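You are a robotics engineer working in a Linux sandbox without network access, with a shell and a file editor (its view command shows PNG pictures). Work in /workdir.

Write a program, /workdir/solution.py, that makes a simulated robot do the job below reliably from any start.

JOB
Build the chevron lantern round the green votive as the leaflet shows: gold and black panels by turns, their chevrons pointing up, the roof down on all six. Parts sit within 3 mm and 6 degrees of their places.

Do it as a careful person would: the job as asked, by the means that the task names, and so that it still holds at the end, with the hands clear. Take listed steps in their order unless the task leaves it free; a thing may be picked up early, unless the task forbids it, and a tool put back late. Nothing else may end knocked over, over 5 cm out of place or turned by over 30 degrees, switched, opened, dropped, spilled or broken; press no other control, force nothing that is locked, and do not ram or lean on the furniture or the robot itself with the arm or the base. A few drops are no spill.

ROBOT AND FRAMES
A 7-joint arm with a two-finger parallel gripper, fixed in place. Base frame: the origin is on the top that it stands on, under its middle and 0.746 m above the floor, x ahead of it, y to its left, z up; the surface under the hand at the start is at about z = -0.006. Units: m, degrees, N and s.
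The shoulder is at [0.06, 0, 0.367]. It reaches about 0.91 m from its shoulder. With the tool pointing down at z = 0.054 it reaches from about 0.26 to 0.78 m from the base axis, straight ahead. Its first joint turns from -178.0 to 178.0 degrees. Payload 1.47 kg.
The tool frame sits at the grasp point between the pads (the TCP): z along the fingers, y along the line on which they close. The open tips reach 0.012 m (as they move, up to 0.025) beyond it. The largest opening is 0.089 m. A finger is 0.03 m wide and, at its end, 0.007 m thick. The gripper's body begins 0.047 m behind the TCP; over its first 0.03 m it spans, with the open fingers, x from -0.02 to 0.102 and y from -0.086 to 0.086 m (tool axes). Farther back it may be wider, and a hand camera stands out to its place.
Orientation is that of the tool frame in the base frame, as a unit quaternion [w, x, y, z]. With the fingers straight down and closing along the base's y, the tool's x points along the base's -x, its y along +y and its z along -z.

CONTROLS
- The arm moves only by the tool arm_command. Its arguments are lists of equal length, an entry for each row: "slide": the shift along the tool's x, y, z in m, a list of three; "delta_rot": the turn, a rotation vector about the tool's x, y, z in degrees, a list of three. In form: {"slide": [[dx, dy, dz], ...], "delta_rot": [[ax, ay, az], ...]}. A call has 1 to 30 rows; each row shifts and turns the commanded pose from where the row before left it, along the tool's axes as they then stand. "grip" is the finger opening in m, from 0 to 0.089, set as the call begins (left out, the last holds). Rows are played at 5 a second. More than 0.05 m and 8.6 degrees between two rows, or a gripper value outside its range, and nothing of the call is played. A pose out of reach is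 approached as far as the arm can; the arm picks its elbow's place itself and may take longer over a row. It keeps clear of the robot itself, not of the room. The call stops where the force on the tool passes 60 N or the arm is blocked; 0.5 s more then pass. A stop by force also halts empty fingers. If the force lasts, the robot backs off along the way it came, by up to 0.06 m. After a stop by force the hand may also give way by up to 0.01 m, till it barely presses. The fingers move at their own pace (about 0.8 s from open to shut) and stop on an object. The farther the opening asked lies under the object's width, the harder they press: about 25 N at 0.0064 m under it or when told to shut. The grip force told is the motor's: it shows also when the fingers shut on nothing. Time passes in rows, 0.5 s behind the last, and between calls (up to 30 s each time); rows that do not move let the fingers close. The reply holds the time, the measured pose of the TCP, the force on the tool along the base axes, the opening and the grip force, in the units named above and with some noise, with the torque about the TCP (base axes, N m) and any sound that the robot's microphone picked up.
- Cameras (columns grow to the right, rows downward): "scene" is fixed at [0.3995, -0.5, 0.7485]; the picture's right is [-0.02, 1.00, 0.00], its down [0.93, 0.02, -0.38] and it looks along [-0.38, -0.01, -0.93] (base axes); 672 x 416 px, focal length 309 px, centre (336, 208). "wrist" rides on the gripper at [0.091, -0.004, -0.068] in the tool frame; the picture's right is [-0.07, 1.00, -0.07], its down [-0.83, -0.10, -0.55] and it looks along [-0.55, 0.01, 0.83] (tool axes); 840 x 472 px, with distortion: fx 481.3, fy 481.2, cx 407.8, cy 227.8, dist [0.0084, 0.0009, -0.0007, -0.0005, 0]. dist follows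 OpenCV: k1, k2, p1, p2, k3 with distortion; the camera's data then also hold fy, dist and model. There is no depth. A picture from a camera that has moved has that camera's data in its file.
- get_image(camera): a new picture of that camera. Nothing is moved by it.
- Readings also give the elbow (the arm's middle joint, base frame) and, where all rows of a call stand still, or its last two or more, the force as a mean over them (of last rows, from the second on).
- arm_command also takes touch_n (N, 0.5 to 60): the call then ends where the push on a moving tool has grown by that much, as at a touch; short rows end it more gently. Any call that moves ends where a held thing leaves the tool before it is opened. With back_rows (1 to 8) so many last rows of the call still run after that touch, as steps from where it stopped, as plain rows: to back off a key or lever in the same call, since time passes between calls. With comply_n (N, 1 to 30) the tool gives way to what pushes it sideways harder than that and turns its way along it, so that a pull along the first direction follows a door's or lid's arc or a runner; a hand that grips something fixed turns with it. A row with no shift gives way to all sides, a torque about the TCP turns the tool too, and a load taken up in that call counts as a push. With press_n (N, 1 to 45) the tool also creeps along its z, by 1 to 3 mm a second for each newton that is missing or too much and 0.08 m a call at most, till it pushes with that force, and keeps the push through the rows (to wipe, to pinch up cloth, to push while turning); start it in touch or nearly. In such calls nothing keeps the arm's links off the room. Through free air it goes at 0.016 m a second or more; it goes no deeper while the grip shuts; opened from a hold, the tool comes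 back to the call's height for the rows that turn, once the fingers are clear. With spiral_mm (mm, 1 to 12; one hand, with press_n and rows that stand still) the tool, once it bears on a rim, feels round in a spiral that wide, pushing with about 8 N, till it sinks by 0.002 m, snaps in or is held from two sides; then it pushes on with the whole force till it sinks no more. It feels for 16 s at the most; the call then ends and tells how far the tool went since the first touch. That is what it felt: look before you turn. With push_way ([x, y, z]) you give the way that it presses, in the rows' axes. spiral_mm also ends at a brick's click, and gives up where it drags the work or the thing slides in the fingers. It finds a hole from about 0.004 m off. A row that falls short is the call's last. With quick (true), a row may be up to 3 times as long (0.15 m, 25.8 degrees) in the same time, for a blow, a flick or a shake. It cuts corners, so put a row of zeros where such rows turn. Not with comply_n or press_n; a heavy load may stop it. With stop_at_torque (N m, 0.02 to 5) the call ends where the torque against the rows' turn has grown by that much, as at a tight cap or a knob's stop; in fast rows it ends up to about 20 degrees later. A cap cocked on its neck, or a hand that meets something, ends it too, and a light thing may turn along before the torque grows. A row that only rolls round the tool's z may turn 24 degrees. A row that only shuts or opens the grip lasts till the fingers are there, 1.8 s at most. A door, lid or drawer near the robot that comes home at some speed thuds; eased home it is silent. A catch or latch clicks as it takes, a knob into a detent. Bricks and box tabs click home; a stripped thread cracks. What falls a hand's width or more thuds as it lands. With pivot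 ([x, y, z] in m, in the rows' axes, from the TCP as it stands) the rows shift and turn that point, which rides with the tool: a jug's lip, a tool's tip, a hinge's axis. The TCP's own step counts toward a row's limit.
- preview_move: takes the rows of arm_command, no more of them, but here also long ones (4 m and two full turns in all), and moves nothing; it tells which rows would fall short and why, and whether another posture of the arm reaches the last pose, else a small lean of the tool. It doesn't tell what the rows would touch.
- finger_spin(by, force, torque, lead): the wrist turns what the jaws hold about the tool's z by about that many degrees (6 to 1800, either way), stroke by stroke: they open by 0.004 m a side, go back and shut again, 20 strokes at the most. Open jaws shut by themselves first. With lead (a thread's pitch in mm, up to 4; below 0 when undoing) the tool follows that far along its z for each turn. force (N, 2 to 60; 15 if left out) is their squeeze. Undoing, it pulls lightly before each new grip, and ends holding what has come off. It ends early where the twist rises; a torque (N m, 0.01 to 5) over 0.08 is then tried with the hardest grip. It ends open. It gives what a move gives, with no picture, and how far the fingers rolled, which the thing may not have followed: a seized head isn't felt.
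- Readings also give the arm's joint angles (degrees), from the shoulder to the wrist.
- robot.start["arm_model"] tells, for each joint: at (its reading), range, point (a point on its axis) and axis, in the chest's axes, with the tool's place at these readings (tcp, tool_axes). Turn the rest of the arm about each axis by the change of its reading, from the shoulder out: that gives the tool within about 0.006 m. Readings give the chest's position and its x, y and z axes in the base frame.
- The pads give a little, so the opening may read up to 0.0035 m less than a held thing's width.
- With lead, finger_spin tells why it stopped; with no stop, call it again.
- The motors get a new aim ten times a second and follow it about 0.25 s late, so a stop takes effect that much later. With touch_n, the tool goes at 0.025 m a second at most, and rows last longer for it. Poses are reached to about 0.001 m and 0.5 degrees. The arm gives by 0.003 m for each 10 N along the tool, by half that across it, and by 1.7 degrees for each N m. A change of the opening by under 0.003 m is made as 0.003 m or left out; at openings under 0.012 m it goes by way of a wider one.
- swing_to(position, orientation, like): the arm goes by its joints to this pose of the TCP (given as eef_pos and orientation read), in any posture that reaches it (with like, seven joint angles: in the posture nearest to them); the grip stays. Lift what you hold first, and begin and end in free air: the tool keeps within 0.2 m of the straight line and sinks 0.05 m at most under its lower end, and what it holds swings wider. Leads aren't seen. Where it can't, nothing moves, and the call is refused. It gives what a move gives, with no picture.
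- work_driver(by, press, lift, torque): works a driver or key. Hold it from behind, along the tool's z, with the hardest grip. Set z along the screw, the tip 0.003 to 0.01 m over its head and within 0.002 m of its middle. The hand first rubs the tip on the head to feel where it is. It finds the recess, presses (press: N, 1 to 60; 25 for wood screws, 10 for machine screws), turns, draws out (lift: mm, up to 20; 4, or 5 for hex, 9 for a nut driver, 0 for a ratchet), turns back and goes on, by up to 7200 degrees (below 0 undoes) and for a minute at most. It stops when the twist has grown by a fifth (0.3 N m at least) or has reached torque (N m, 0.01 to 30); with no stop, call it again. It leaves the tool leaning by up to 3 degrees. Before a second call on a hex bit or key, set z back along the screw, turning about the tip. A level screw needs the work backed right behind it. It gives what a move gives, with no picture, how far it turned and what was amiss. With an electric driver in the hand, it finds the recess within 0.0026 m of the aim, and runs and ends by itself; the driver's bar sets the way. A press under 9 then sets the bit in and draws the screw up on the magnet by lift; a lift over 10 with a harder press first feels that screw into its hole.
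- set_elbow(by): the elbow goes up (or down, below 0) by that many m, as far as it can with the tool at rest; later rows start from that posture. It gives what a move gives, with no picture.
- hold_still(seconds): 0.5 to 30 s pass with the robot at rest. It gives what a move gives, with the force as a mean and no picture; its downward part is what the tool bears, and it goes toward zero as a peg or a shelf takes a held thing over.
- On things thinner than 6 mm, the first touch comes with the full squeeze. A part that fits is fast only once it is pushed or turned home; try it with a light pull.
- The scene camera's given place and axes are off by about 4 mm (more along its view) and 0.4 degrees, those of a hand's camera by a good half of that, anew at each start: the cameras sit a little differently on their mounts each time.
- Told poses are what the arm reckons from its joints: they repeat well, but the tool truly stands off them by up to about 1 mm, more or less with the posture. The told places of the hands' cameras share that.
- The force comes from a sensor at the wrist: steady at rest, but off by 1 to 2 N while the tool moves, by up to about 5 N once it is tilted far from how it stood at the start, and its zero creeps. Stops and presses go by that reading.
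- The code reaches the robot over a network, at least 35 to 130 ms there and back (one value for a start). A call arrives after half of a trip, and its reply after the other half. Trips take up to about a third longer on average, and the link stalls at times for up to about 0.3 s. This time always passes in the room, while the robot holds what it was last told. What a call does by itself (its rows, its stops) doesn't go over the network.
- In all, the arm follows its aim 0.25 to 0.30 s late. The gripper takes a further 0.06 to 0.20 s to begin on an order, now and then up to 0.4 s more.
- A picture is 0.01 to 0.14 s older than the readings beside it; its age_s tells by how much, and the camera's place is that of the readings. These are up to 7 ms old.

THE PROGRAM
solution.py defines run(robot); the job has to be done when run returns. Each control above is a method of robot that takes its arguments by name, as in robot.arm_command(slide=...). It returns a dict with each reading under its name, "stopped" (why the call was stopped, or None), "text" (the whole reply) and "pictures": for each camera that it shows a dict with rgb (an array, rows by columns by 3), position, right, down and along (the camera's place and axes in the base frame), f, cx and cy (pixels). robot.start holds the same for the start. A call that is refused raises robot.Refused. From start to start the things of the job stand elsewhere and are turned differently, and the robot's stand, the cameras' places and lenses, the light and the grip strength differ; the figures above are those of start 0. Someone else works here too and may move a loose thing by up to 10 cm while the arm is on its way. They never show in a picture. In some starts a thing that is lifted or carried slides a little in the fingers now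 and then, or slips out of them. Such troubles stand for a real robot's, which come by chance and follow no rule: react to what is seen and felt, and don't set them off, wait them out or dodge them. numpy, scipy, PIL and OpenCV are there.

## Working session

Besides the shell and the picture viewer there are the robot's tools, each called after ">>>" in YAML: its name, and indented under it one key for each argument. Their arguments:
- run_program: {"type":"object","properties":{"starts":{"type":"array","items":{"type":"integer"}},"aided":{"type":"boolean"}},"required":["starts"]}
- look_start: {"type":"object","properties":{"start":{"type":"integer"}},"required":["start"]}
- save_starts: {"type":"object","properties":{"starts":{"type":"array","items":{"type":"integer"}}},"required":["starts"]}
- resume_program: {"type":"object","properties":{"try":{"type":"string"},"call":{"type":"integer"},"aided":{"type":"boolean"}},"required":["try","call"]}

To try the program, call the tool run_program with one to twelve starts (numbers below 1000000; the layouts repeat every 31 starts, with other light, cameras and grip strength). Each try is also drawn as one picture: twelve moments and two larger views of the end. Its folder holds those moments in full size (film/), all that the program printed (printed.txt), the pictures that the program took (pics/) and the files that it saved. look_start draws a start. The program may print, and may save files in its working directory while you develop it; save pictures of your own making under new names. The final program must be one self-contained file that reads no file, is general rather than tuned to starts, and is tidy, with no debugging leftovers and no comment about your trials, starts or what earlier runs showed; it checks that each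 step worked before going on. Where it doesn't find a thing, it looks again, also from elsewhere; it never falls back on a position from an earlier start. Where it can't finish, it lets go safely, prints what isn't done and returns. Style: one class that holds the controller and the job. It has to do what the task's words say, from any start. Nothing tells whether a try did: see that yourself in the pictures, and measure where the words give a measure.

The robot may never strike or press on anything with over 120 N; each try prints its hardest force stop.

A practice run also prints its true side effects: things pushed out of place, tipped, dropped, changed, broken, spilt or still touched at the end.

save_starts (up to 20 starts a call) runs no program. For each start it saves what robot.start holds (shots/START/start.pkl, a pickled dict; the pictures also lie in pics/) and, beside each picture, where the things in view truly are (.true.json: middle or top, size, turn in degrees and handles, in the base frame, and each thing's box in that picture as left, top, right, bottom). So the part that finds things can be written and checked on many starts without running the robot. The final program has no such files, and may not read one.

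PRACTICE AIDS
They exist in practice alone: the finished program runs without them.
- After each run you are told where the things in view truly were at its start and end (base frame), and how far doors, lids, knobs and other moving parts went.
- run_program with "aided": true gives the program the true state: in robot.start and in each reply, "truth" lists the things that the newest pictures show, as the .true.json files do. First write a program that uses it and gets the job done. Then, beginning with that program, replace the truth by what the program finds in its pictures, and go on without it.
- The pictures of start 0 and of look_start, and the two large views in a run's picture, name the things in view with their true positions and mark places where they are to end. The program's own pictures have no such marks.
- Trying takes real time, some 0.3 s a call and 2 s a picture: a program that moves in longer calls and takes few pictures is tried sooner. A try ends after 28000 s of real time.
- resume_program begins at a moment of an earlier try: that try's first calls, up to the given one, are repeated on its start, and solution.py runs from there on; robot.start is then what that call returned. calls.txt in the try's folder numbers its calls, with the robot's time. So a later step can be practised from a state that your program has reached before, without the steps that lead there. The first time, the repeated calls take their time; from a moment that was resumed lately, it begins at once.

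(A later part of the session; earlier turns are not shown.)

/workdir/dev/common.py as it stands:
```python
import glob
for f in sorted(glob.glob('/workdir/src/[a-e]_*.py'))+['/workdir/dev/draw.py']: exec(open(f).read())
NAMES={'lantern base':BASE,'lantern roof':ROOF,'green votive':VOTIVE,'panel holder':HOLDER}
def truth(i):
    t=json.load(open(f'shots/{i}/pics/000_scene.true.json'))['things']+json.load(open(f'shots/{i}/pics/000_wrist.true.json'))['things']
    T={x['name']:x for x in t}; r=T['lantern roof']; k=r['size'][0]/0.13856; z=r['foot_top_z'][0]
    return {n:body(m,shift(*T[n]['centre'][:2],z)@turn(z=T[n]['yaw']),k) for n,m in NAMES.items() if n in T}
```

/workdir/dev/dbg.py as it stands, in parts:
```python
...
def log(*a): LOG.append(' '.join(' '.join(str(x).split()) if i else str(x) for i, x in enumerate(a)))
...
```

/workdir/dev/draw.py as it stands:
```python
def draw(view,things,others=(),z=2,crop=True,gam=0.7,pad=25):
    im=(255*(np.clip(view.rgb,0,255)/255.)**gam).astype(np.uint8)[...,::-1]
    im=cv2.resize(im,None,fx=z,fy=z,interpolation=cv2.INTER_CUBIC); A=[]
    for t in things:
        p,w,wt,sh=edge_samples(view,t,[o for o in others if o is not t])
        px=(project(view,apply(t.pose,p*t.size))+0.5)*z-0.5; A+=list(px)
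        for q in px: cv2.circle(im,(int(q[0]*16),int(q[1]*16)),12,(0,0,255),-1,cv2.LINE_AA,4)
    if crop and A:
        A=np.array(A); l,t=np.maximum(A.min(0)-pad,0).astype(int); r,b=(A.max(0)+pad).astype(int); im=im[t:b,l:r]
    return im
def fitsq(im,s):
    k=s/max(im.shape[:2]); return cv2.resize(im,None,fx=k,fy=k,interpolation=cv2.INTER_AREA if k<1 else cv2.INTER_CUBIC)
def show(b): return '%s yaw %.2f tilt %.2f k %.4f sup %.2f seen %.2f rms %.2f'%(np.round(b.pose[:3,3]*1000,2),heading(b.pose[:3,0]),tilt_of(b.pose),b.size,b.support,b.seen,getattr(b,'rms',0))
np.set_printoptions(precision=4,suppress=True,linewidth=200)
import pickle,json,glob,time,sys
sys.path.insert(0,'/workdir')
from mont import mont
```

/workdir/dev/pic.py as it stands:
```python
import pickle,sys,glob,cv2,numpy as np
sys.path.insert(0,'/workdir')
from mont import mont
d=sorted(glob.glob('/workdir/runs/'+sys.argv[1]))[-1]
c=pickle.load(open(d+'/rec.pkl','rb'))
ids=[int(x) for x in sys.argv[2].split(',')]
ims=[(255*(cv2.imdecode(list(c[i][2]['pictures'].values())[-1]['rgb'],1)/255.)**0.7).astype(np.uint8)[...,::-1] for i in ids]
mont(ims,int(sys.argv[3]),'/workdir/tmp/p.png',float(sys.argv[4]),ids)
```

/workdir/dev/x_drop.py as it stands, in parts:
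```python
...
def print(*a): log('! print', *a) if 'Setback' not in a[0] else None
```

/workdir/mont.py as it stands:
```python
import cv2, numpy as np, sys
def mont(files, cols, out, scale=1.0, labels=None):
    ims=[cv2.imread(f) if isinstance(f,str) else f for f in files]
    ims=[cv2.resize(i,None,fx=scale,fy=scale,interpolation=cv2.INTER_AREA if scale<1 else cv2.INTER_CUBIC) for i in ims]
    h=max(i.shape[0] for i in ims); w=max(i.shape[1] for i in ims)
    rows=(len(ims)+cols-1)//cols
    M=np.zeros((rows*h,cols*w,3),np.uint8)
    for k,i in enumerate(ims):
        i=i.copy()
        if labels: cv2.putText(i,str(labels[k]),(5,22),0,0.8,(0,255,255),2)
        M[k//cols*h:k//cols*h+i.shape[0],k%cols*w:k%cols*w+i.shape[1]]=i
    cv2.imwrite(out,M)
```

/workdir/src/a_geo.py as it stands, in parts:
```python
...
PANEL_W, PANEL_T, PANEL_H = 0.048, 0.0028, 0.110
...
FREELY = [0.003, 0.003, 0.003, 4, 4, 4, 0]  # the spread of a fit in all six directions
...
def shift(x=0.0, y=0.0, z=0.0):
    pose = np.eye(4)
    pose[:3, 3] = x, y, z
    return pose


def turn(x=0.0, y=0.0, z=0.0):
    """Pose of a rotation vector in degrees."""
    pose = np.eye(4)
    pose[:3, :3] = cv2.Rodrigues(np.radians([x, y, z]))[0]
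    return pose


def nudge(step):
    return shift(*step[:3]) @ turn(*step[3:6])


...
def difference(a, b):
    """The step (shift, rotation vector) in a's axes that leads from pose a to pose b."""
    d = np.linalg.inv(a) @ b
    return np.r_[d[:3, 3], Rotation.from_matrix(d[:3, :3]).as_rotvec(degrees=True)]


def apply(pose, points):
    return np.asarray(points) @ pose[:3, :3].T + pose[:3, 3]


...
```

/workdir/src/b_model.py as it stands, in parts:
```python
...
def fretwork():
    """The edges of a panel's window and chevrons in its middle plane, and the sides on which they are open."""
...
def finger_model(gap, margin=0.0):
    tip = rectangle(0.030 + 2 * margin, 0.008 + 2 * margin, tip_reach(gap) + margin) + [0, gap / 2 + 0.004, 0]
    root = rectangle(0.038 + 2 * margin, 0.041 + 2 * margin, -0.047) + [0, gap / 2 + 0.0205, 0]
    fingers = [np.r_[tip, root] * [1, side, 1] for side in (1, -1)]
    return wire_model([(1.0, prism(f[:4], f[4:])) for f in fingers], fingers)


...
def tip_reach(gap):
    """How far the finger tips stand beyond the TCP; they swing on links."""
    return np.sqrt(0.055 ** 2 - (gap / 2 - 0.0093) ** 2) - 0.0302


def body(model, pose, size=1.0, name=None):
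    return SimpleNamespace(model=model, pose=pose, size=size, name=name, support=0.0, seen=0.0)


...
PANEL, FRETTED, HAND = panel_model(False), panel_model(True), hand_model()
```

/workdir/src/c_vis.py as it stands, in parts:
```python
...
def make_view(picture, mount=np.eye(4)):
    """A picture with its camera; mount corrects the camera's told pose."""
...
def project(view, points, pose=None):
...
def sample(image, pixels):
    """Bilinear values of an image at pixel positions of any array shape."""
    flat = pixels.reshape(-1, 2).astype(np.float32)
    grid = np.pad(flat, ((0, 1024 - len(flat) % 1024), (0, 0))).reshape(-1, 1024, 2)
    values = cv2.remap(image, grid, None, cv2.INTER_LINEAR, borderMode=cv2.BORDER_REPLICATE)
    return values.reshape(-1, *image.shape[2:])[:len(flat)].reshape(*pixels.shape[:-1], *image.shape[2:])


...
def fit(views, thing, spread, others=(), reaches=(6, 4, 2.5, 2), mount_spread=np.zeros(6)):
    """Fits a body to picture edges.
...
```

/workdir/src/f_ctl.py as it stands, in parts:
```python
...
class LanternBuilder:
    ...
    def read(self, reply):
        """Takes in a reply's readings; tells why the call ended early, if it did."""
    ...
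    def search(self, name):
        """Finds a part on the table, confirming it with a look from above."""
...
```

>>> run_program:
  starts: [22,23,25,26]
  aided: true

```text
start 22: the program ran to its end; ended at 726 s after 325 calls; force stops 0; side effects: none; picture: runs/020_start22/film.png
truly, at the start (base frame, m): green votive middle [0.549, 0.27, 0.025], turned 113.0 degrees; gold chevron panel middle [0.291, 0.394, 0.053], turned 20.0 degrees; black chevron panel middle [0.217, 0.366, 0.053], turned 20.0 degrees; gold chevron panel middle [0.254, 0.496, 0.053], turned 20.0 degrees; black chevron panel middle [0.198, 0.418, 0.053], turned 20.0 degrees; gold chevron panel middle [0.179, 0.469, 0.053], turned 20.0 degrees; black chevron panel middle [0.272, 0.445, 0.053], turned 20.0 degrees; lantern roof middle [0.68, 0.457, 0.024], turned 109.0 degrees; lantern base middle [0.508, 0.432, 0.003], turned 38.0 degrees; panel holder middle [0.236, 0.429, 0.004], turned 20.0 degrees
truly, at the end (base frame, m): green votive middle [0.509, 0.432, 0.034], turned 125.0 degrees; gold chevron panel middle [0.555, 0.438, 0.053], turned -82.0 degrees; black chevron panel middle [0.537, 0.395, 0.053], turned 38.0 degrees; gold chevron panel middle [0.479, 0.47, 0.053], turned 38.0 degrees; black chevron panel middle [0.35, 0.28, -0.006], turned -58.0 degrees; gold chevron panel middle [0.491, 0.389, 0.053], turned -22.0 degrees; black chevron panel middle [0.464, 0.425, 0.053], turned 98.0 degrees; lantern roof middle [0.68, 0.457, 0.024], turned 109.0 degrees; panel holder middle [0.23, 0.422, 0.004], turned 16.0 degrees; lantern base middle [0.508, 0.432, 0.003], turned 38.0 degrees; pump stem middle [0.045, 0.384, 0.075], turned 14.0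 degrees; pump head middle [0.054, 0.266, 0.004], turned -33.0 degrees; lantern leaflet middle [0.373, 0.671, 0.118], turned 14.0 degrees; pump stem middle [-0.02, 0.368, 0.075], turned 14.0 degrees; pump holder middle [0.013, 0.375, 0.023], turned 14.0 degrees

start 23: the program ran to its end; ended at 532 s after 258 calls; force stops 0; side effects: none; picture: runs/020_start23/film.png
truly, at the start (base frame, m): green votive middle [0.541, -0.503, 0.027], turned -174.0 degrees; gold chevron panel middle [0.232, -0.223, 0.055], turned -65.0 degrees; black chevron panel middle [0.2, -0.154, 0.055], turned -65.0 degrees; gold chevron panel middle [0.327, -0.178, 0.055], turned -65.0 degrees; black chevron panel middle [0.247, -0.132, 0.055], turned -65.0 degrees; gold chevron panel middle [0.294, -0.109, 0.055], turned -65.0 degrees; black chevron panel middle [0.279, -0.2, 0.055], turned -65.0 degrees; lantern roof middle [0.614, -0.385, 0.026], turned -178.0 degrees; lantern base middle [0.43, -0.284, 0.007], turned -62.0 degrees; lantern leaflet middle [0.635, -0.016, 0.122], turned -51.0 degrees; panel holder middle [0.261, -0.167, 0.007], turned -65.0 degrees; pump stem middle [0.311, 0.122, 0.084], turned -50.0 degrees
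truly, at the end (base frame, m): green votive middle [0.429, -0.283, 0.036], turned -165.0 degrees; gold chevron panel middle [0.388, -0.304, 0.055], turned -62.0 degrees; black chevron panel middle [0.468, -0.262, 0.055], turned -62.0 degrees; gold chevron panel middle [0.43, -0.238, 0.055], turned -2.0 degrees; black chevron panel middle [0.427, -0.327, 0.055], turned -2.0 degrees; black chevron panel middle [0.39, -0.26, 0.055], turned -122.0 degrees; lantern roof middle [0.429, -0.283, 0.126], turned 178.0 degrees; lantern base middle [0.428, -0.282, 0.007], turned -62.0 degrees; panel holder middle [0.261, -0.168, 0.007], turned -64.0 degrees; lantern leaflet middle [0.635, -0.016, 0.122], turned -51.0 degrees; pump stem middle [0.311, 0.122, 0.084], turned -50.0 degrees

start 25: the program ran to its end; ended at 424 s after 187 calls; force stops 0; side effects: none; picture: runs/020_start25/film.png
truly, at the start (base frame, m): green votive middle [0.635, 0.288, 0.022], turned -170.0 degrees; gold chevron panel middle [0.287, 0.316, 0.049], turned 24.0 degrees; black chevron panel middle [0.266, 0.362, 0.049], turned 24.0 degrees; gold chevron panel middle [0.355, 0.346, 0.049], turned 24.0 degrees; black chevron panel middle [0.334, 0.393, 0.049], turned 24.0 degrees; gold chevron panel middle [0.313, 0.439, 0.049], turned 24.0 degrees; black chevron panel middle [0.245, 0.409, 0.049], turned 24.0 degrees; lantern roof middle [0.676, 0.48, 0.021], turned -4.0 degrees; panel holder middle [0.301, 0.375, 0.003], turned 24.0 degrees; pump stem middle [0.053, 0.415, 0.076], turned 61.0 degrees; pump stem middle [0.021, 0.355, 0.076], turned 61.0 degrees; pump head middle [0.078, 0.263, 0.005], turned -17.0 degrees; lantern base middle [0.512, 0.303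, 0.002], turned -5.0 degrees; pump holder middle [0.037, 0.384, 0.024], turned 61.0 degrees; lantern leaflet middle [0.376, 0.639, 0.118], turned 7.0 degrees; pump head middle [-0.017, 0.259, 0.005], turned 8.0 degrees
truly, at the end (base frame, m): green votive middle [0.512, 0.304, 0.031], turned -163.0 degrees; gold chevron panel middle [0.287, 0.316, 0.049], turned 24.0 degrees; black chevron panel middle [0.266, 0.362, 0.049], turned 24.0 degrees; gold chevron panel middle [0.355, 0.346, 0.049], turned 24.0 degrees; black chevron panel middle [0.334, 0.393, 0.049], turned 24.0 degrees; gold chevron panel middle [0.637, 0.407, -0.006], turned 23.0 degrees; black chevron panel middle [0.245, 0.409, 0.049], turned 24.0 degrees; lantern roof middle [0.693, 0.489, 0.021], turned -2.0 degrees; lantern base middle [0.512, 0.303, 0.002], turned -5.0 degrees; panel holder middle [0.301, 0.375, 0.003], turned 24.0 degrees

start 26: the program ran to its end; ended at 563 s after 260 calls; force stops 0; side effects: none; picture: runs/020_start26/film.png
truly, at the start (base frame, m): green votive middle [0.671, -0.018, 0.027], turned -176.0 degrees; gold chevron panel middle [0.419, 0.257, 0.057], turned -14.0 degrees; black chevron panel middle [0.405, 0.203, 0.057], turned -14.0 degrees; gold chevron panel middle [0.511, 0.291, 0.057], turned -14.0 degrees; black chevron panel middle [0.484, 0.183, 0.057], turned -14.0 degrees; gold chevron panel middle [0.432, 0.311, 0.057], turned -14.0 degrees; black chevron panel middle [0.497, 0.237, 0.057], turned -14.0 degrees; lantern roof middle [0.832, 0.171, 0.026], turned -170.0 degrees
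truly, at the end (base frame, m): green votive middle [0.664, 0.183, 0.036], turned -158.0 degrees; gold chevron panel middle [0.707, 0.203, 0.057], turned -65.0 degrees; black chevron panel middle [0.703, 0.156, 0.057], turned 55.0 degrees; gold chevron panel middle [0.627, 0.21, 0.057], turned 55.0 degrees; black chevron panel middle [0.619, 0.162, 0.057], turned -65.0 degrees; gold chevron panel middle [0.66, 0.136, 0.057], turned -5.0 degrees; black chevron panel middle [0.45, 0.045, -0.004], turned -83.0 degrees; lantern roof middle [0.832, 0.171, 0.026], turned -170.0 degrees; panel holder middle [0.458, 0.244, 0.006], turned -14.0 degrees; lantern base middle [0.664, 0.183, 0.006], turned -5.0 degrees; pump head middle [0.253, 0.227, 0.006], turned -36.0 degrees
```

```bash
cd /workdir && cat > dev/res.sh <<'E'
#!/bin/bash
# rescue-related log lines
for r in "$@"; do echo "== $r"; awk '/^! setback|^! lost/{on=1} /^pick/{on=0} on' runs/$r/log.txt | grep -E '^!|^stray|^grasp|touched|^clasp|^  load|^stand|^lay|slid|down at|close|^roof sits|Error|REFUSED' | sed -E 's/ k [0-9.]+//; s/ rms [0-9.]+//; s/^(  load|  close|stray|roof sits) \[[^]]*\] yaw [-0-9.]+/\1/; s/^(clasp gap [0-9.]+ want [0-9.]+ \[[^]]*\]).*/\1/; s/^( down at \[[^]]*\]).*/\1/; s/place_panels //' | cut -c1-170; done
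E
chmod +x dev/res.sh; dev/res.sh 020_start22 020_start23
```

```text
== 020_start22
! setback t142 practice drop 2
stray tilt 102.65 sup 0.88 seen 0.99 middle [0.3122 0.3335 0.0077] TRUE g err [-0.8 -0.5 0.7] tilt 103
grasp edge lean 53 twist 64 then 50 cost 1.50 [-0. 0.019 0.067]
  close tilt 102.89 sup 0.69 seen 0.95 [-0.21 -0.03 -0.95 0.24 0. -0. ]
clasp gap 0.0476 want 0.0480 [0. 0. 0.9]
  load tilt 99.94 sup 0.87 seen 0.64 [-0.13 -0.56 -1.67 -2.66 0.15 -0.44]
stand (np.float64(1.5993672291750012), ('holder', 3), 180)
  load tilt 1.26 sup 0.88 seen 0.65 [ 0.15 -0.49 0.06 1.08 -0.11 -2.02]
 slid 1.8 [-0.1 0.1 1. ]
 down at [ 1.49 -0.04 14.09 -0.26 3.83 0.15]
! insertion failed ('holder', 3) [ 1.61 -0.03 0.89 -0.26 3.83 0.15]
  load tilt 1.56 sup 0.86 seen 0.68 [-0.16 1.21 -2.47 1.35 0.35 -1.24]
 slid -0.4 [-0.2 0.5 1.3]
 down at [ 1.39 -0.18 13.25 -0.06 3.99 0.28]
! insertion failed ('holder', 3) [ 1.36 -0.18 -2.13 -0.06 3.99 0.28]
  load tilt 0.73 sup 0.93 seen 0.68 [-0.15 -0.56 -0.08 -0.66 -0.28 4.59]
 slid -0.5 [0. 0.3 1.1]
 down at [ 0.95 1.25 -0.89 -0.33 0.17 -0.15]
! setback t337 practice drop 4
stray tilt 88.70 sup 0.79 seen 0.94 middle [ 0.1095 0.3358 -0.0062] TRUE b err [ 1.5 -1.2 -0.2] tilt 90
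! no grasp
! setback t374 the panel is not between the fingers
stray tilt 89.62 sup 0.78 seen 1.00 middle [ 0.1096 0.3359 -0.0062] TRUE b err [ 1.6 -1.1 -0.2] tilt 90
! no grasp
! setback t412 the panel is not between the fingers
stray tilt 89.48 sup 0.80 seen 1.00 middle [ 0.1097 0.3358 -0.0062] TRUE b err [ 1.7 -1.2 -0.2] tilt 90
! no grasp
! lost 530.8 [0.3903 0.2649 0.0214] stopped in row 20: the held thing left the tool; the commanded pose is now the measured one
! setback t531 a part slipped out of the fingers
stray tilt 89.51 sup 0.78 seen 1.00 middle [ 0.3553 0.2717 -0.0066] TRUE b err [ 0.3 -0.3 -0.6] tilt 90
grasp edge lean 45 twist 1 then 45 cost 1.28 [0. 0.023 0.069]
  close tilt 88.80 sup 0.69 seen 0.96 [-0.78 0.6 -0.51 -0.7 0.12 -0.17]
  touched 3.3 short [ 0.1 -0.4 1.4]
clasp gap 0.0476 want 0.0480 [-0.2 -0.4 0.8]
  load tilt 87.93 sup 0.81 seen 0.72 [-0.03 0.75 -0.65 -1.5 -0.35 0.86]
stand (np.float64(1.455113942186511), ('holder', 3), 180)
  load tilt 1.48 sup 0.89 seen 0.77 [-0.67 2.2 -4.45 1.1 0.97 -5.8 ]
 slid 1.2 [ 0.1 -0.3 1.8]
 down at [ 0.82 -0.12 12.92 -0.03 3.43 0.01]
! insertion failed ('holder', 3) [ 0.89 -0.11 -0.9 -0.03 3.43 0.01]
  load tilt 1.15 sup 0.91 seen 0.77 [ 0.37 -1.66 -0.08 -1.16 -0.4 3.34]
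 slid -0.0 [ 0. -0.1 1.4]
 down at [ 1.98 0.65 11.08 0.19 3.37 0.03]
! insertion failed ('holder', 3) [ 1.98 0.65 -3.94 0.19 3.37 0.03]
  load tilt 0.80 sup 0.90 seen 0.77 [-0.14 0.7 0.06 0.51 0.21 -1.65]
 slid -0.2 [-0.2 -0.2 1.7]
 down at [ 3.04 0.22 13.19 -0.1 2.84 -0.07]
! insertion failed ('holder', 3) [ 3.03 0.22 -2.02 -0.1 2.84 -0.07]
  load tilt 0.16 sup 0.90 seen 0.77 [-0.16 -0.16 0.02 -0.06 0.11 0.65]
 slid -0.4 [0. 0. 1.6]
 down at [ 3.15 -1.46 12.85 -0.18 3.5 -0.04]
! insertion failed ('holder', 3) [ 3.13 -1.46 -2.55 -0.18 3.5 -0.04]
  load tilt 1.23 sup 0.90 seen 0.77 [-0.57 1.48 0.18 1.26 0.44 0.44]
 slid 2.4 [ 0.3 -0.2 0.5]
 down at [ 5.16 1.71 13.8 -0.03 3.67 0.26]
! insertion failed ('holder', 3) [ 5.31 1.71 1.2 -0.03 3.67 0.26]
  load tilt 0.23 sup 0.90 seen 0.77 [-0.03 -0.03 0.03 0.01 0.07 -0.39]
 slid 2.7 [ 0.2 -0.3 0.8]
 down at [ 5.64 -2.44 13.36 -0.15 3.64 0.07]
! insertion failed ('holder', 3) [ 5.82 -2.43 1.09 -0.15 3.64 0.07]
! setback t693 a panel does not go into its slot
! setback t724 the arm stopped: row 9 (row 9: joint 6, 7 at its end (1 is at the shoulder); short by 0.005 m and 6.0 degrees)
! print Not done: setting the panels, putting on the roof
== 020_start23
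! setback t118 practice drop 1
stray tilt 101.93 sup 0.88 seen 1.00 middle [ 0.1737 -0.249 0.011 ] TRUE g err [ 0.7 -0. 1. ] tilt 102
grasp edge lean 3 twist -79 then 100 cost 0.20 [-0. 0.017 0.048]
  close tilt 102.07 sup 0.90 seen 1.00 [-0.3 0.33 -0.72 0.14 -0.09 0.05]
clasp gap 0.0455 want 0.0459 [-0.4 0.1 -0.3]
  load tilt 90.33 sup 0.79 seen 0.89 [ 0.48 -16.46 0.78 -11.58 -0.06 0.78]
stand None
lay flat 0 30 0.6 -47.71125723458417
! setback t179 a fallen panel has to be gripped anew
stray tilt 89.12 sup 0.89 seen 1.00 middle [ 0.4141 -0.4289 -0.0008] TRUE g err [ 2.1 -0.9 1.2] tilt 90
grasp edge lean 44 twist 34 then 45 cost 1.30 [0. 0.023 0.067]
  close tilt 88.66 sup 0.76 seen 1.00 [-0.27 0.44 0.56 -0.46 -0.24 -0.06]
  touched 1.5 short [ 0.4 0. -0.8]
clasp gap 0.0455 want 0.0459 [ 0.1 -0.3 -1.2]
  load tilt 89.80 sup 0.83 seen 0.81 [-0.69 3.6 0.75 0.7 0.61 -3.8 ]
stand (np.float64(1.1442266938463959), ('holder', 0), 180)
  load tilt 2.86 sup 0.84 seen 0.88 [ 1.06 -4.11 -4.8 -2.76 -1.12 1.84]
 slid -0.7 [0.3 0.9 1.5]
 down at [-0.48 0.46 -0.6 -0.09 0.13 -0.25]
! setback t298 practice drop 2
stray tilt 17.05 sup 0.75 seen 0.93 middle [ 0.2859 -0.1002 0.0574] TRUE g err [-0.1 -1.2 -1.6] tilt 17
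grasp face lean 2 twist -39 then 15 cost 0.06 [0.018 0. 0.104]
  close tilt 17.17 sup 0.59 seen 0.92 [-0.04 -0.25 0.07 -0.22 -0.12 0.48]
clasp gap 0.0027 want 0.0027 [ 0. 0.3 -0.7]
stand (np.float64(0.1132266614515158), ('holder', 2), 180)
 slid -1.2 [0.5 0.9 1.4]
 down at [ 0.02 -0.55 -0.84 -0.17 0.23 -0.04]
```

```bash
cd /workdir && dev/res.sh 020_start25 020_start26 | grep -vE 'slid|down at|insertion|close'; grep -B14 '^! lost' runs/020_start22/log.txt | grep -E '^stray|^grasp|^clasp|load|^lay|touch' | cut -c1-170; grep -B2 '^  load' runs/020_start22/log.txt | grep '^#' | tr '\n' ' '
```

```text
== 020_start25
! setback t75 practice drop 0
stray tilt 90.05 sup 0.90 seen 1.00 middle [ 0.4173 0.4367 -0.0056] TRUE g err [-2.7 0.7 0.4] tilt 90
grasp edge lean 35 twist -54 then 55 cost 1.01 [0. 0.024 0.071]
  touched 1.8 short [0.2 0.4 1. ]
clasp gap 0.0445 want 0.0448 [0.1 0.4 0.3]
! lost 119.7 [0.4387 0.4347 0.0453] stopped in row 5: the held thing left the tool; the commanded pose is now the measured one
! setback t120 a part slipped out of the fingers
stray tilt 90.06 sup 0.85 seen 1.00 middle [ 0.4187 0.4363 -0.0049] TRUE g err [-2.3 0.3 1.1] tilt 90
grasp edge lean 35 twist -54 then 55 cost 1.01 [-0. 0.024 0.071]
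  touched 0.7 short [ 0. -0.3 1. ]
clasp gap 0.0445 want 0.0448 [0. 0.3 0.4]
  load tilt 91.18 sup 0.76 seen 0.96 [ 0.29 -0.49 -6.38 1.03 -0.01 -0.46]
stand (np.float64(1.5578108607184744), ('base', 4), 180)
  load tilt 1.01 sup 0.74 seen 0.96 [-0.41 -1.48 -6.52 -0.93 0.13 -0.21]
  load tilt 0.30 sup 0.71 seen 0.97 [ 0.04 -0.1 0.17 -0.08 -0.02 0. ]
  load tilt 0.09 sup 0.70 seen 0.97 [-0.04 -0.04 -0.03 -0.01 0.01 0.04]
  load tilt 0.23 sup 0.71 seen 0.96 [-0.02 0.05 -0. 0.05 0.01 0.04]
  load tilt 0.23 sup 0.70 seen 0.96 [ 0.03 -0.05 0.03 -0.02 -0.01 -0. ]
  load tilt 0.09 sup 0.70 seen 0.96 [ 0.01 0. -0.01 0.02 -0.01 0.07]
! setback t241 a panel does not go into its slot
! lost 248.0 [0.4397 0.4341 0.0607] None
stray tilt 90.64 sup 0.80 seen 0.88 middle [ 0.597 0.3972 -0.0063] TRUE g err [-0. -1.8 -0.3] tilt 90
grasp edge lean 4 twist -128 then 95 cost 0.85 [0. 0.02 0.033]
  touched 1.9 short [-0.7 0.4 1. ]
clasp gap 0.0000 want 0.0448 [0.7 0.3 4. ]
! setback t292 the fingers missed a part
stray tilt 90.78 sup 0.86 seen 1.00 middle [ 0.589 0.398 -0.005] TRUE g err [ 0. -1. 1.] tilt 90
grasp edge lean 11 twist -127 then 80 cost 0.92 [0. 0.021 0.025]
  touched 1.2 short [-1.1 0.2 0.5]
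clasp gap 0.0000 want 0.0448 [-0.5 0.3 3.6]
! setback t334 the fingers missed a part
stray tilt 90.48 sup 0.85 seen 0.96 middle [ 0.6127 0.3991 -0.005 ] TRUE g err [-0.3 -0.9 1. ] tilt 90
grasp edge lean 2 twist -122 then 90 cost 0.76 [-0. -0.019 0.049]
  touched 1.6 short [-0.6 0.1 0.5]
clasp gap 0.0000 want 0.0448 [-1.1 0.2 4.2]
! setback t377 the fingers missed a part
stray tilt 90.26 sup 0.86 seen 0.91 middle [ 0.6304 0.4017 -0.0049] TRUE g err [ 0.4 -1.3 1.1] tilt 90
grasp edge lean 15 twist 68 then 105 cost 0.59 [-0. 0.022 0.029]
  touched 1.4 short [-0.7 0.5 0.9]
clasp gap 0.0000 want 0.0448 [-0.2 1.1 3.1]
! setback t420 the fingers missed a part
! print Not done: setting the panels, putting on the roof
== 020_start26
! setback t177 practice drop 3
stray tilt 89.13 sup 0.80 seen 0.71 middle [0.4037 0.232 0.0195] TRUE b err [ 1.7 -0. 0.5] tilt 90
! no grasp
! setback t364 a fallen panel has to be gripped anew
stray tilt 89.65 sup 0.75 seen 1.00 middle [ 0.4513 0.0458 -0.0029] TRUE b err [ 2.3 -0.2 1.1] tilt 90
grasp edge lean 45 twist -0 then 45 cost 1.29 [-0. 0.023 0.07 ]
  touched 1.5 short [-1. -0.7 1. ]
clasp gap 0.0485 want 0.0486 [-0.8 -0.5 0. ]
  load tilt 88.37 sup 0.84 seen 0.70 [-0.13 0.5 0.11 -1.4 0.09 4.96]
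stand (np.float64(0.9763651974751184), ('holder', 4), 180)
  load tilt 0.43 sup 0.86 seen 0.70 [ 0.22 0.45 -0.11 0.17 -0.25 0.14]
  load tilt 0.24 sup 0.86 seen 0.70 [-0. -0.11 0.01 0.03 -0.04 -0.23]
  load tilt 0.04 sup 0.86 seen 0.70 [ 0.03 0.13 0.01 0.01 -0. 0.26]
  load tilt 0.21 sup 0.86 seen 0.70 [-0.06 -0.3 0.01 -0.12 0.03 -0.21]
  load tilt 0.39 sup 0.86 seen 0.70 [0.06 0.35 0.01 0.13 0. 0.25]
  load tilt 0.73 sup 0.85 seen 0.70 [ 0.08 0.51 -0.03 0.8 -0.23 -0.73]
! setback t520 a panel does not go into its slot
! setback t552 the arm stopped: row 9 (row 9: joint 6, 7 at its end (1 is at the shoulder); short by 0.003 m and 4.0 degrees)
! setback t555 the arm stopped: row 2 (row 2: joint 6, 7 at its end (1 is at the shoulder); short by 0.006 m and 7.0 degrees)
! setback t558 the arm stopped: row 2 (row 2: joint 6, 7 at its end (1 is at the shoulder); short by 0.006 m and 7.0 degrees)
! setback t561 the arm stopped: row 2 (row 2: joint 6, 7 at its end (1 is at the shoulder); short by 0.006 m and 7.0 degrees)
! print Not done: setting the panels, putting on the roof
stray [157.8 362.6 -6.8] yaw -61.05 tilt 89.58 k 1.0006 sup 0.78 seen 1.00 rms 0.56 middle [ 0.1097 0.336 -0.0064] TRUE b err [ 1.7 -1. -0.4] tilt 90
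grasp edge lean 5 twist -50 then 95 cost 0.43 [0. 0.02 0.035]
  touched 2.0 short [0.2 0.3 0.9]
clasp gap 0.0476 want 0.0480 [-0.1 0.2 0.5] [ 0.13 0.03 -0.1 -0. 0.09 0.05] [ 59.2 28.9 13.3 146.4 -17.3 9.7 59.4]
  load [155. 360.2 65.5] yaw -61.48 tilt 88.17 k 1.0006 sup 0.83 seen 0.84 rms 0.41 [ 0.42 -2.59 3.2 -1.38 -0.42 -0.16]
lay flat 0 0 0.45 38.77467713747388
#25 wrist #92 wrist #95 wrist #103 wrist #111 wrist #239 wrist #263 wrist #265 wrist #273 wrist #281 wrist #289 wrist #297 wrist #305 wrist 
```

```bash
cd /workdir && grep -B2 '^  load' runs/020_start25/log.txt | grep '^#' | tr '\n' ' '; python3 dev/pic.py '020_start22' 92,95,263,265 2 0.8; cp tmp/p.png tmp/q.png; dev/res.sh 020_start25 020_start26 | grep -E 'slid|down at' | cut -c1-60 | paste - - 
```

```text
#24 wrist #80 wrist #82 wrist #87 wrist #92 wrist #97 wrist #102 wrist #107 wrist  slid 3.4 [-0.6 -1.5 0.2]	 down at [ 1.46 -0.15 12.23 -0.35 2.89 -0.19]
 slid 3.4 [-0.5 -1.5 0.4]	 down at [ 3.36 0.11 12.28 -0.06 2.59 -0.1 ]
 slid 3.5 [-0.4 -1.6 0.3]	 down at [ 2.78 1.38 12.3 -0.28 2.93 0.1 ]
 slid 3.3 [-0.5 -1.3 0.1]	 down at [ 3.83 -1.48 12.55 0.05 2.71 -0.14]
 slid 0.1 [-0.4 -1.2 0.6]	 down at [ 2.27 2.78 15.24 -0.29 4.77 -0.13]
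 slid 3.3 [-0.5 -1.6 0.3]	 down at [ 5.52 -2.63 12.47 -0.28 2.55 -0.02]
```

View /workdir/tmp/q.png

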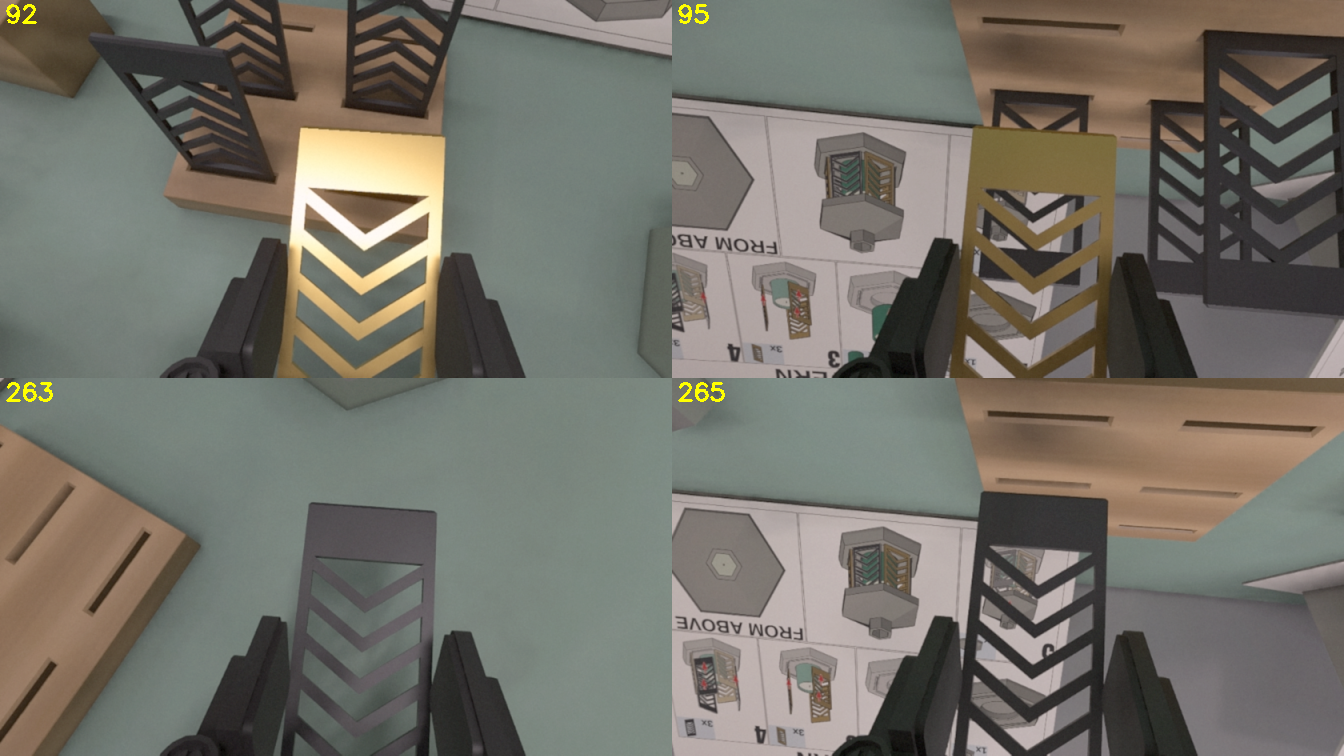

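```bash
cd /workdir && for r in 22 23 25 26; do echo -n "$r: "; awk '/^! setback/{on=0} /^pick/{on=1} on' runs/020_start$r/log.txt | grep '^ slid' | awk '{printf "%s ", $2}'; grep -m1 '^  load' runs/020_start$r/log.txt | sed 's/.*rms//'; done
cat > dev/inhand.py <<'E'
exec(open('dev/common.py').read())
import re
def loadview(run,i):
    c=CALLS.setdefault(run,None) or pickle.load(open(f'runs/{run}/rec.pkl','rb')); CALLS[run]=c
    L=open(f'runs/{run}/log.txt').read(); m=re.search(r'calib .* k ([0-9.]+) .*\[(.*)\]',L)
    k=float(m[1]); mount=nudge(np.array(m[2].split(),float)/[1000,1000,1000,1,1,1])
    p=dict(c[i][2]['pictures']['wrist']); p['rgb']=cv2.imdecode(p['rgb'],1)
    r=[o for _,_,o in c[:i] if isinstance(o,dict) and 'eef_pos' in o][-1]
    tool=shift(*r['eef_pos']); tool[:3,:3]=Rotation.from_quat(np.roll(r['orientation'],-1)).as_matrix()
    v=make_view(p,mount); v.hiding=[body(finger_model(r['finger_gap'],0.002),tool)]
    return v,k,tool
CALLS={}
if __name__=='__main__':
    ims=[]
    for run,i,a,z in (('020_start22',92,50,0.097),('020_start22',263,45,0.097),('020_start22',265,45,0.1),('020_start25',80,55,0.1),('020_start25',82,55,0.1)):
        v,k,tool=loadview(run,i); v.hiding=[]
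        G=[tool@shift(-0.015,0,0.022)@turn(y=a)@turn(x=180)@turn(z=90)@shift(z=-z*k+d) for d in np.arange(-0.012,0.012,0.002)]
        F=[fit([v],body(FRETTED,g,k),FREELY,(),(14,9,6,4,2.5,2)) for g in G]
        print(run,i,['%.2f/%.2f'%(f.support,f.rms) for f in F])
        f=max(F,key=lambda f:f.support); print(difference(G[6],f.pose)*[1000,1000,1000,1,1,1], 'corner in panel',apply(np.linalg.inv(f.pose)@tool,[[-0.015,s*0.024*k,tip_reach(0.048*k)] for s in (1,-1)]).ravel()*1000)
        S=5; p=f.pose
        x,z=np.meshgrid(np.arange(-28,28.01,1/S)/1000,np.arange(114,-4,-1/S)/1000)
        eye=apply(np.linalg.inv(p),v.pose[:3,3])
        im=sample(v.rgb,project(v,apply(p,np.stack([x,0*x+np.sign(eye[1])*PANEL_T/2,z],-1)*k)))
        im=np.ascontiguousarray((255*(im/255)**0.7).astype(np.uint8)[...,::-1])
        for e in [*fretwork()[0],*PANEL.edges]:
            for q in np.linspace(e[0],e[1],7)*1000: cv2.circle(im,(int(round((q[0]+28)*S)),int(round((114-q[2])*S))),1,(0,0,255),-1)
        ims.append(im)
    cv2.imwrite('tmp/p.png',np.hstack(ims))
E
python3 dev/inhand.py
```

```text
22: -0.1 5.0 5.4 2.9 -0.7  0.57 [-0.28 -0.15 -5.1 -0.03 0.34 0. ]
23: -0.7 -0.2 4.8 -0.6 -0.6 -0.4  0.62 [-0.23 -0.17 -0.22 -0.3 -0.46 0. ]
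25:  0.49 [-0.15 -0.06 0.62 -0.15 0.25 -0. ]
26: -0.2 -0.0 0.1 -0.6 0.4  0.48 [-0.35 0.41 0.29 0.24 0.58 0. ]
020_start22 92 ['0.32/0.78', '0.22/0.80', '0.36/0.78', '0.38/0.79', '0.34/0.73', '0.24/0.80', '0.21/0.78', '0.22/0.79', '0.27/0.75', '0.23/0.73', '0.50/0.72', '0.37/0.76']
[-0.2405 -1.6426  7.406   7.6399  0.3953 -2.4208] corner in panel [-24.7097  13.0521  87.9515  23.2752  15.0968  88.1468]
020_start22 263 ['0.37/0.65', '0.37/0.66', '0.28/0.59', '0.28/0.60', '0.31/0.66', '0.32/0.66', '0.47/0.66', '0.46/0.65', '0.46/0.68', '0.39/0.58', '0.39/0.58', '0.41/0.57']
[-0.7113 -1.5682  1.8247 -0.513   0.3777 -3.7382] corner in panel [-23.9879  -0.2602  94.5237  23.9376   2.8697  94.8541]
020_start22 265 ['0.41/0.66', '0.38/0.66', '0.39/0.68', '0.45/0.68', '0.40/0.70', '0.59/0.73', '0.58/0.70', '0.54/0.69', '0.46/0.63', '0.46/0.64', '0.48/0.61', '0.42/0.67']
[ 0.1475 -5.79    0.2381 -3.7791 -0.3003 -0.3745] corner in panel [-23.6602  -0.3642  99.5825  24.3669  -0.0421  99.3414]
020_start25 80 ['0.17/0.80', '0.20/0.80', '0.20/0.78', '0.21/0.82', '0.24/0.79', '0.25/0.80', '0.22/0.82', '0.21/0.81', '0.24/0.80', '0.26/0.81', '0.27/0.82', '0.27/0.83']
[-0.4561  1.034  10.0452  2.2931  0.3926  2.8228] corner in panel [-22.387    4.3574  82.2861  22.3272   2.1593  82.6369]
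020_start25 82 ['0.18/0.75', '0.17/0.81', '0.18/0.80', '0.20/0.78', '0.20/0.79', '0.21/0.79', '0.23/0.77', '0.20/0.82', '0.21/0.83', '0.21/0.81', '0.22/0.82', '0.25/0.82']
[-1.5145 -4.8982 10.2585 -3.7948  0.8286  0.8565] corner in panel [-22.0106   0.768   82.2219  22.7493   0.0778  82.8467]
```

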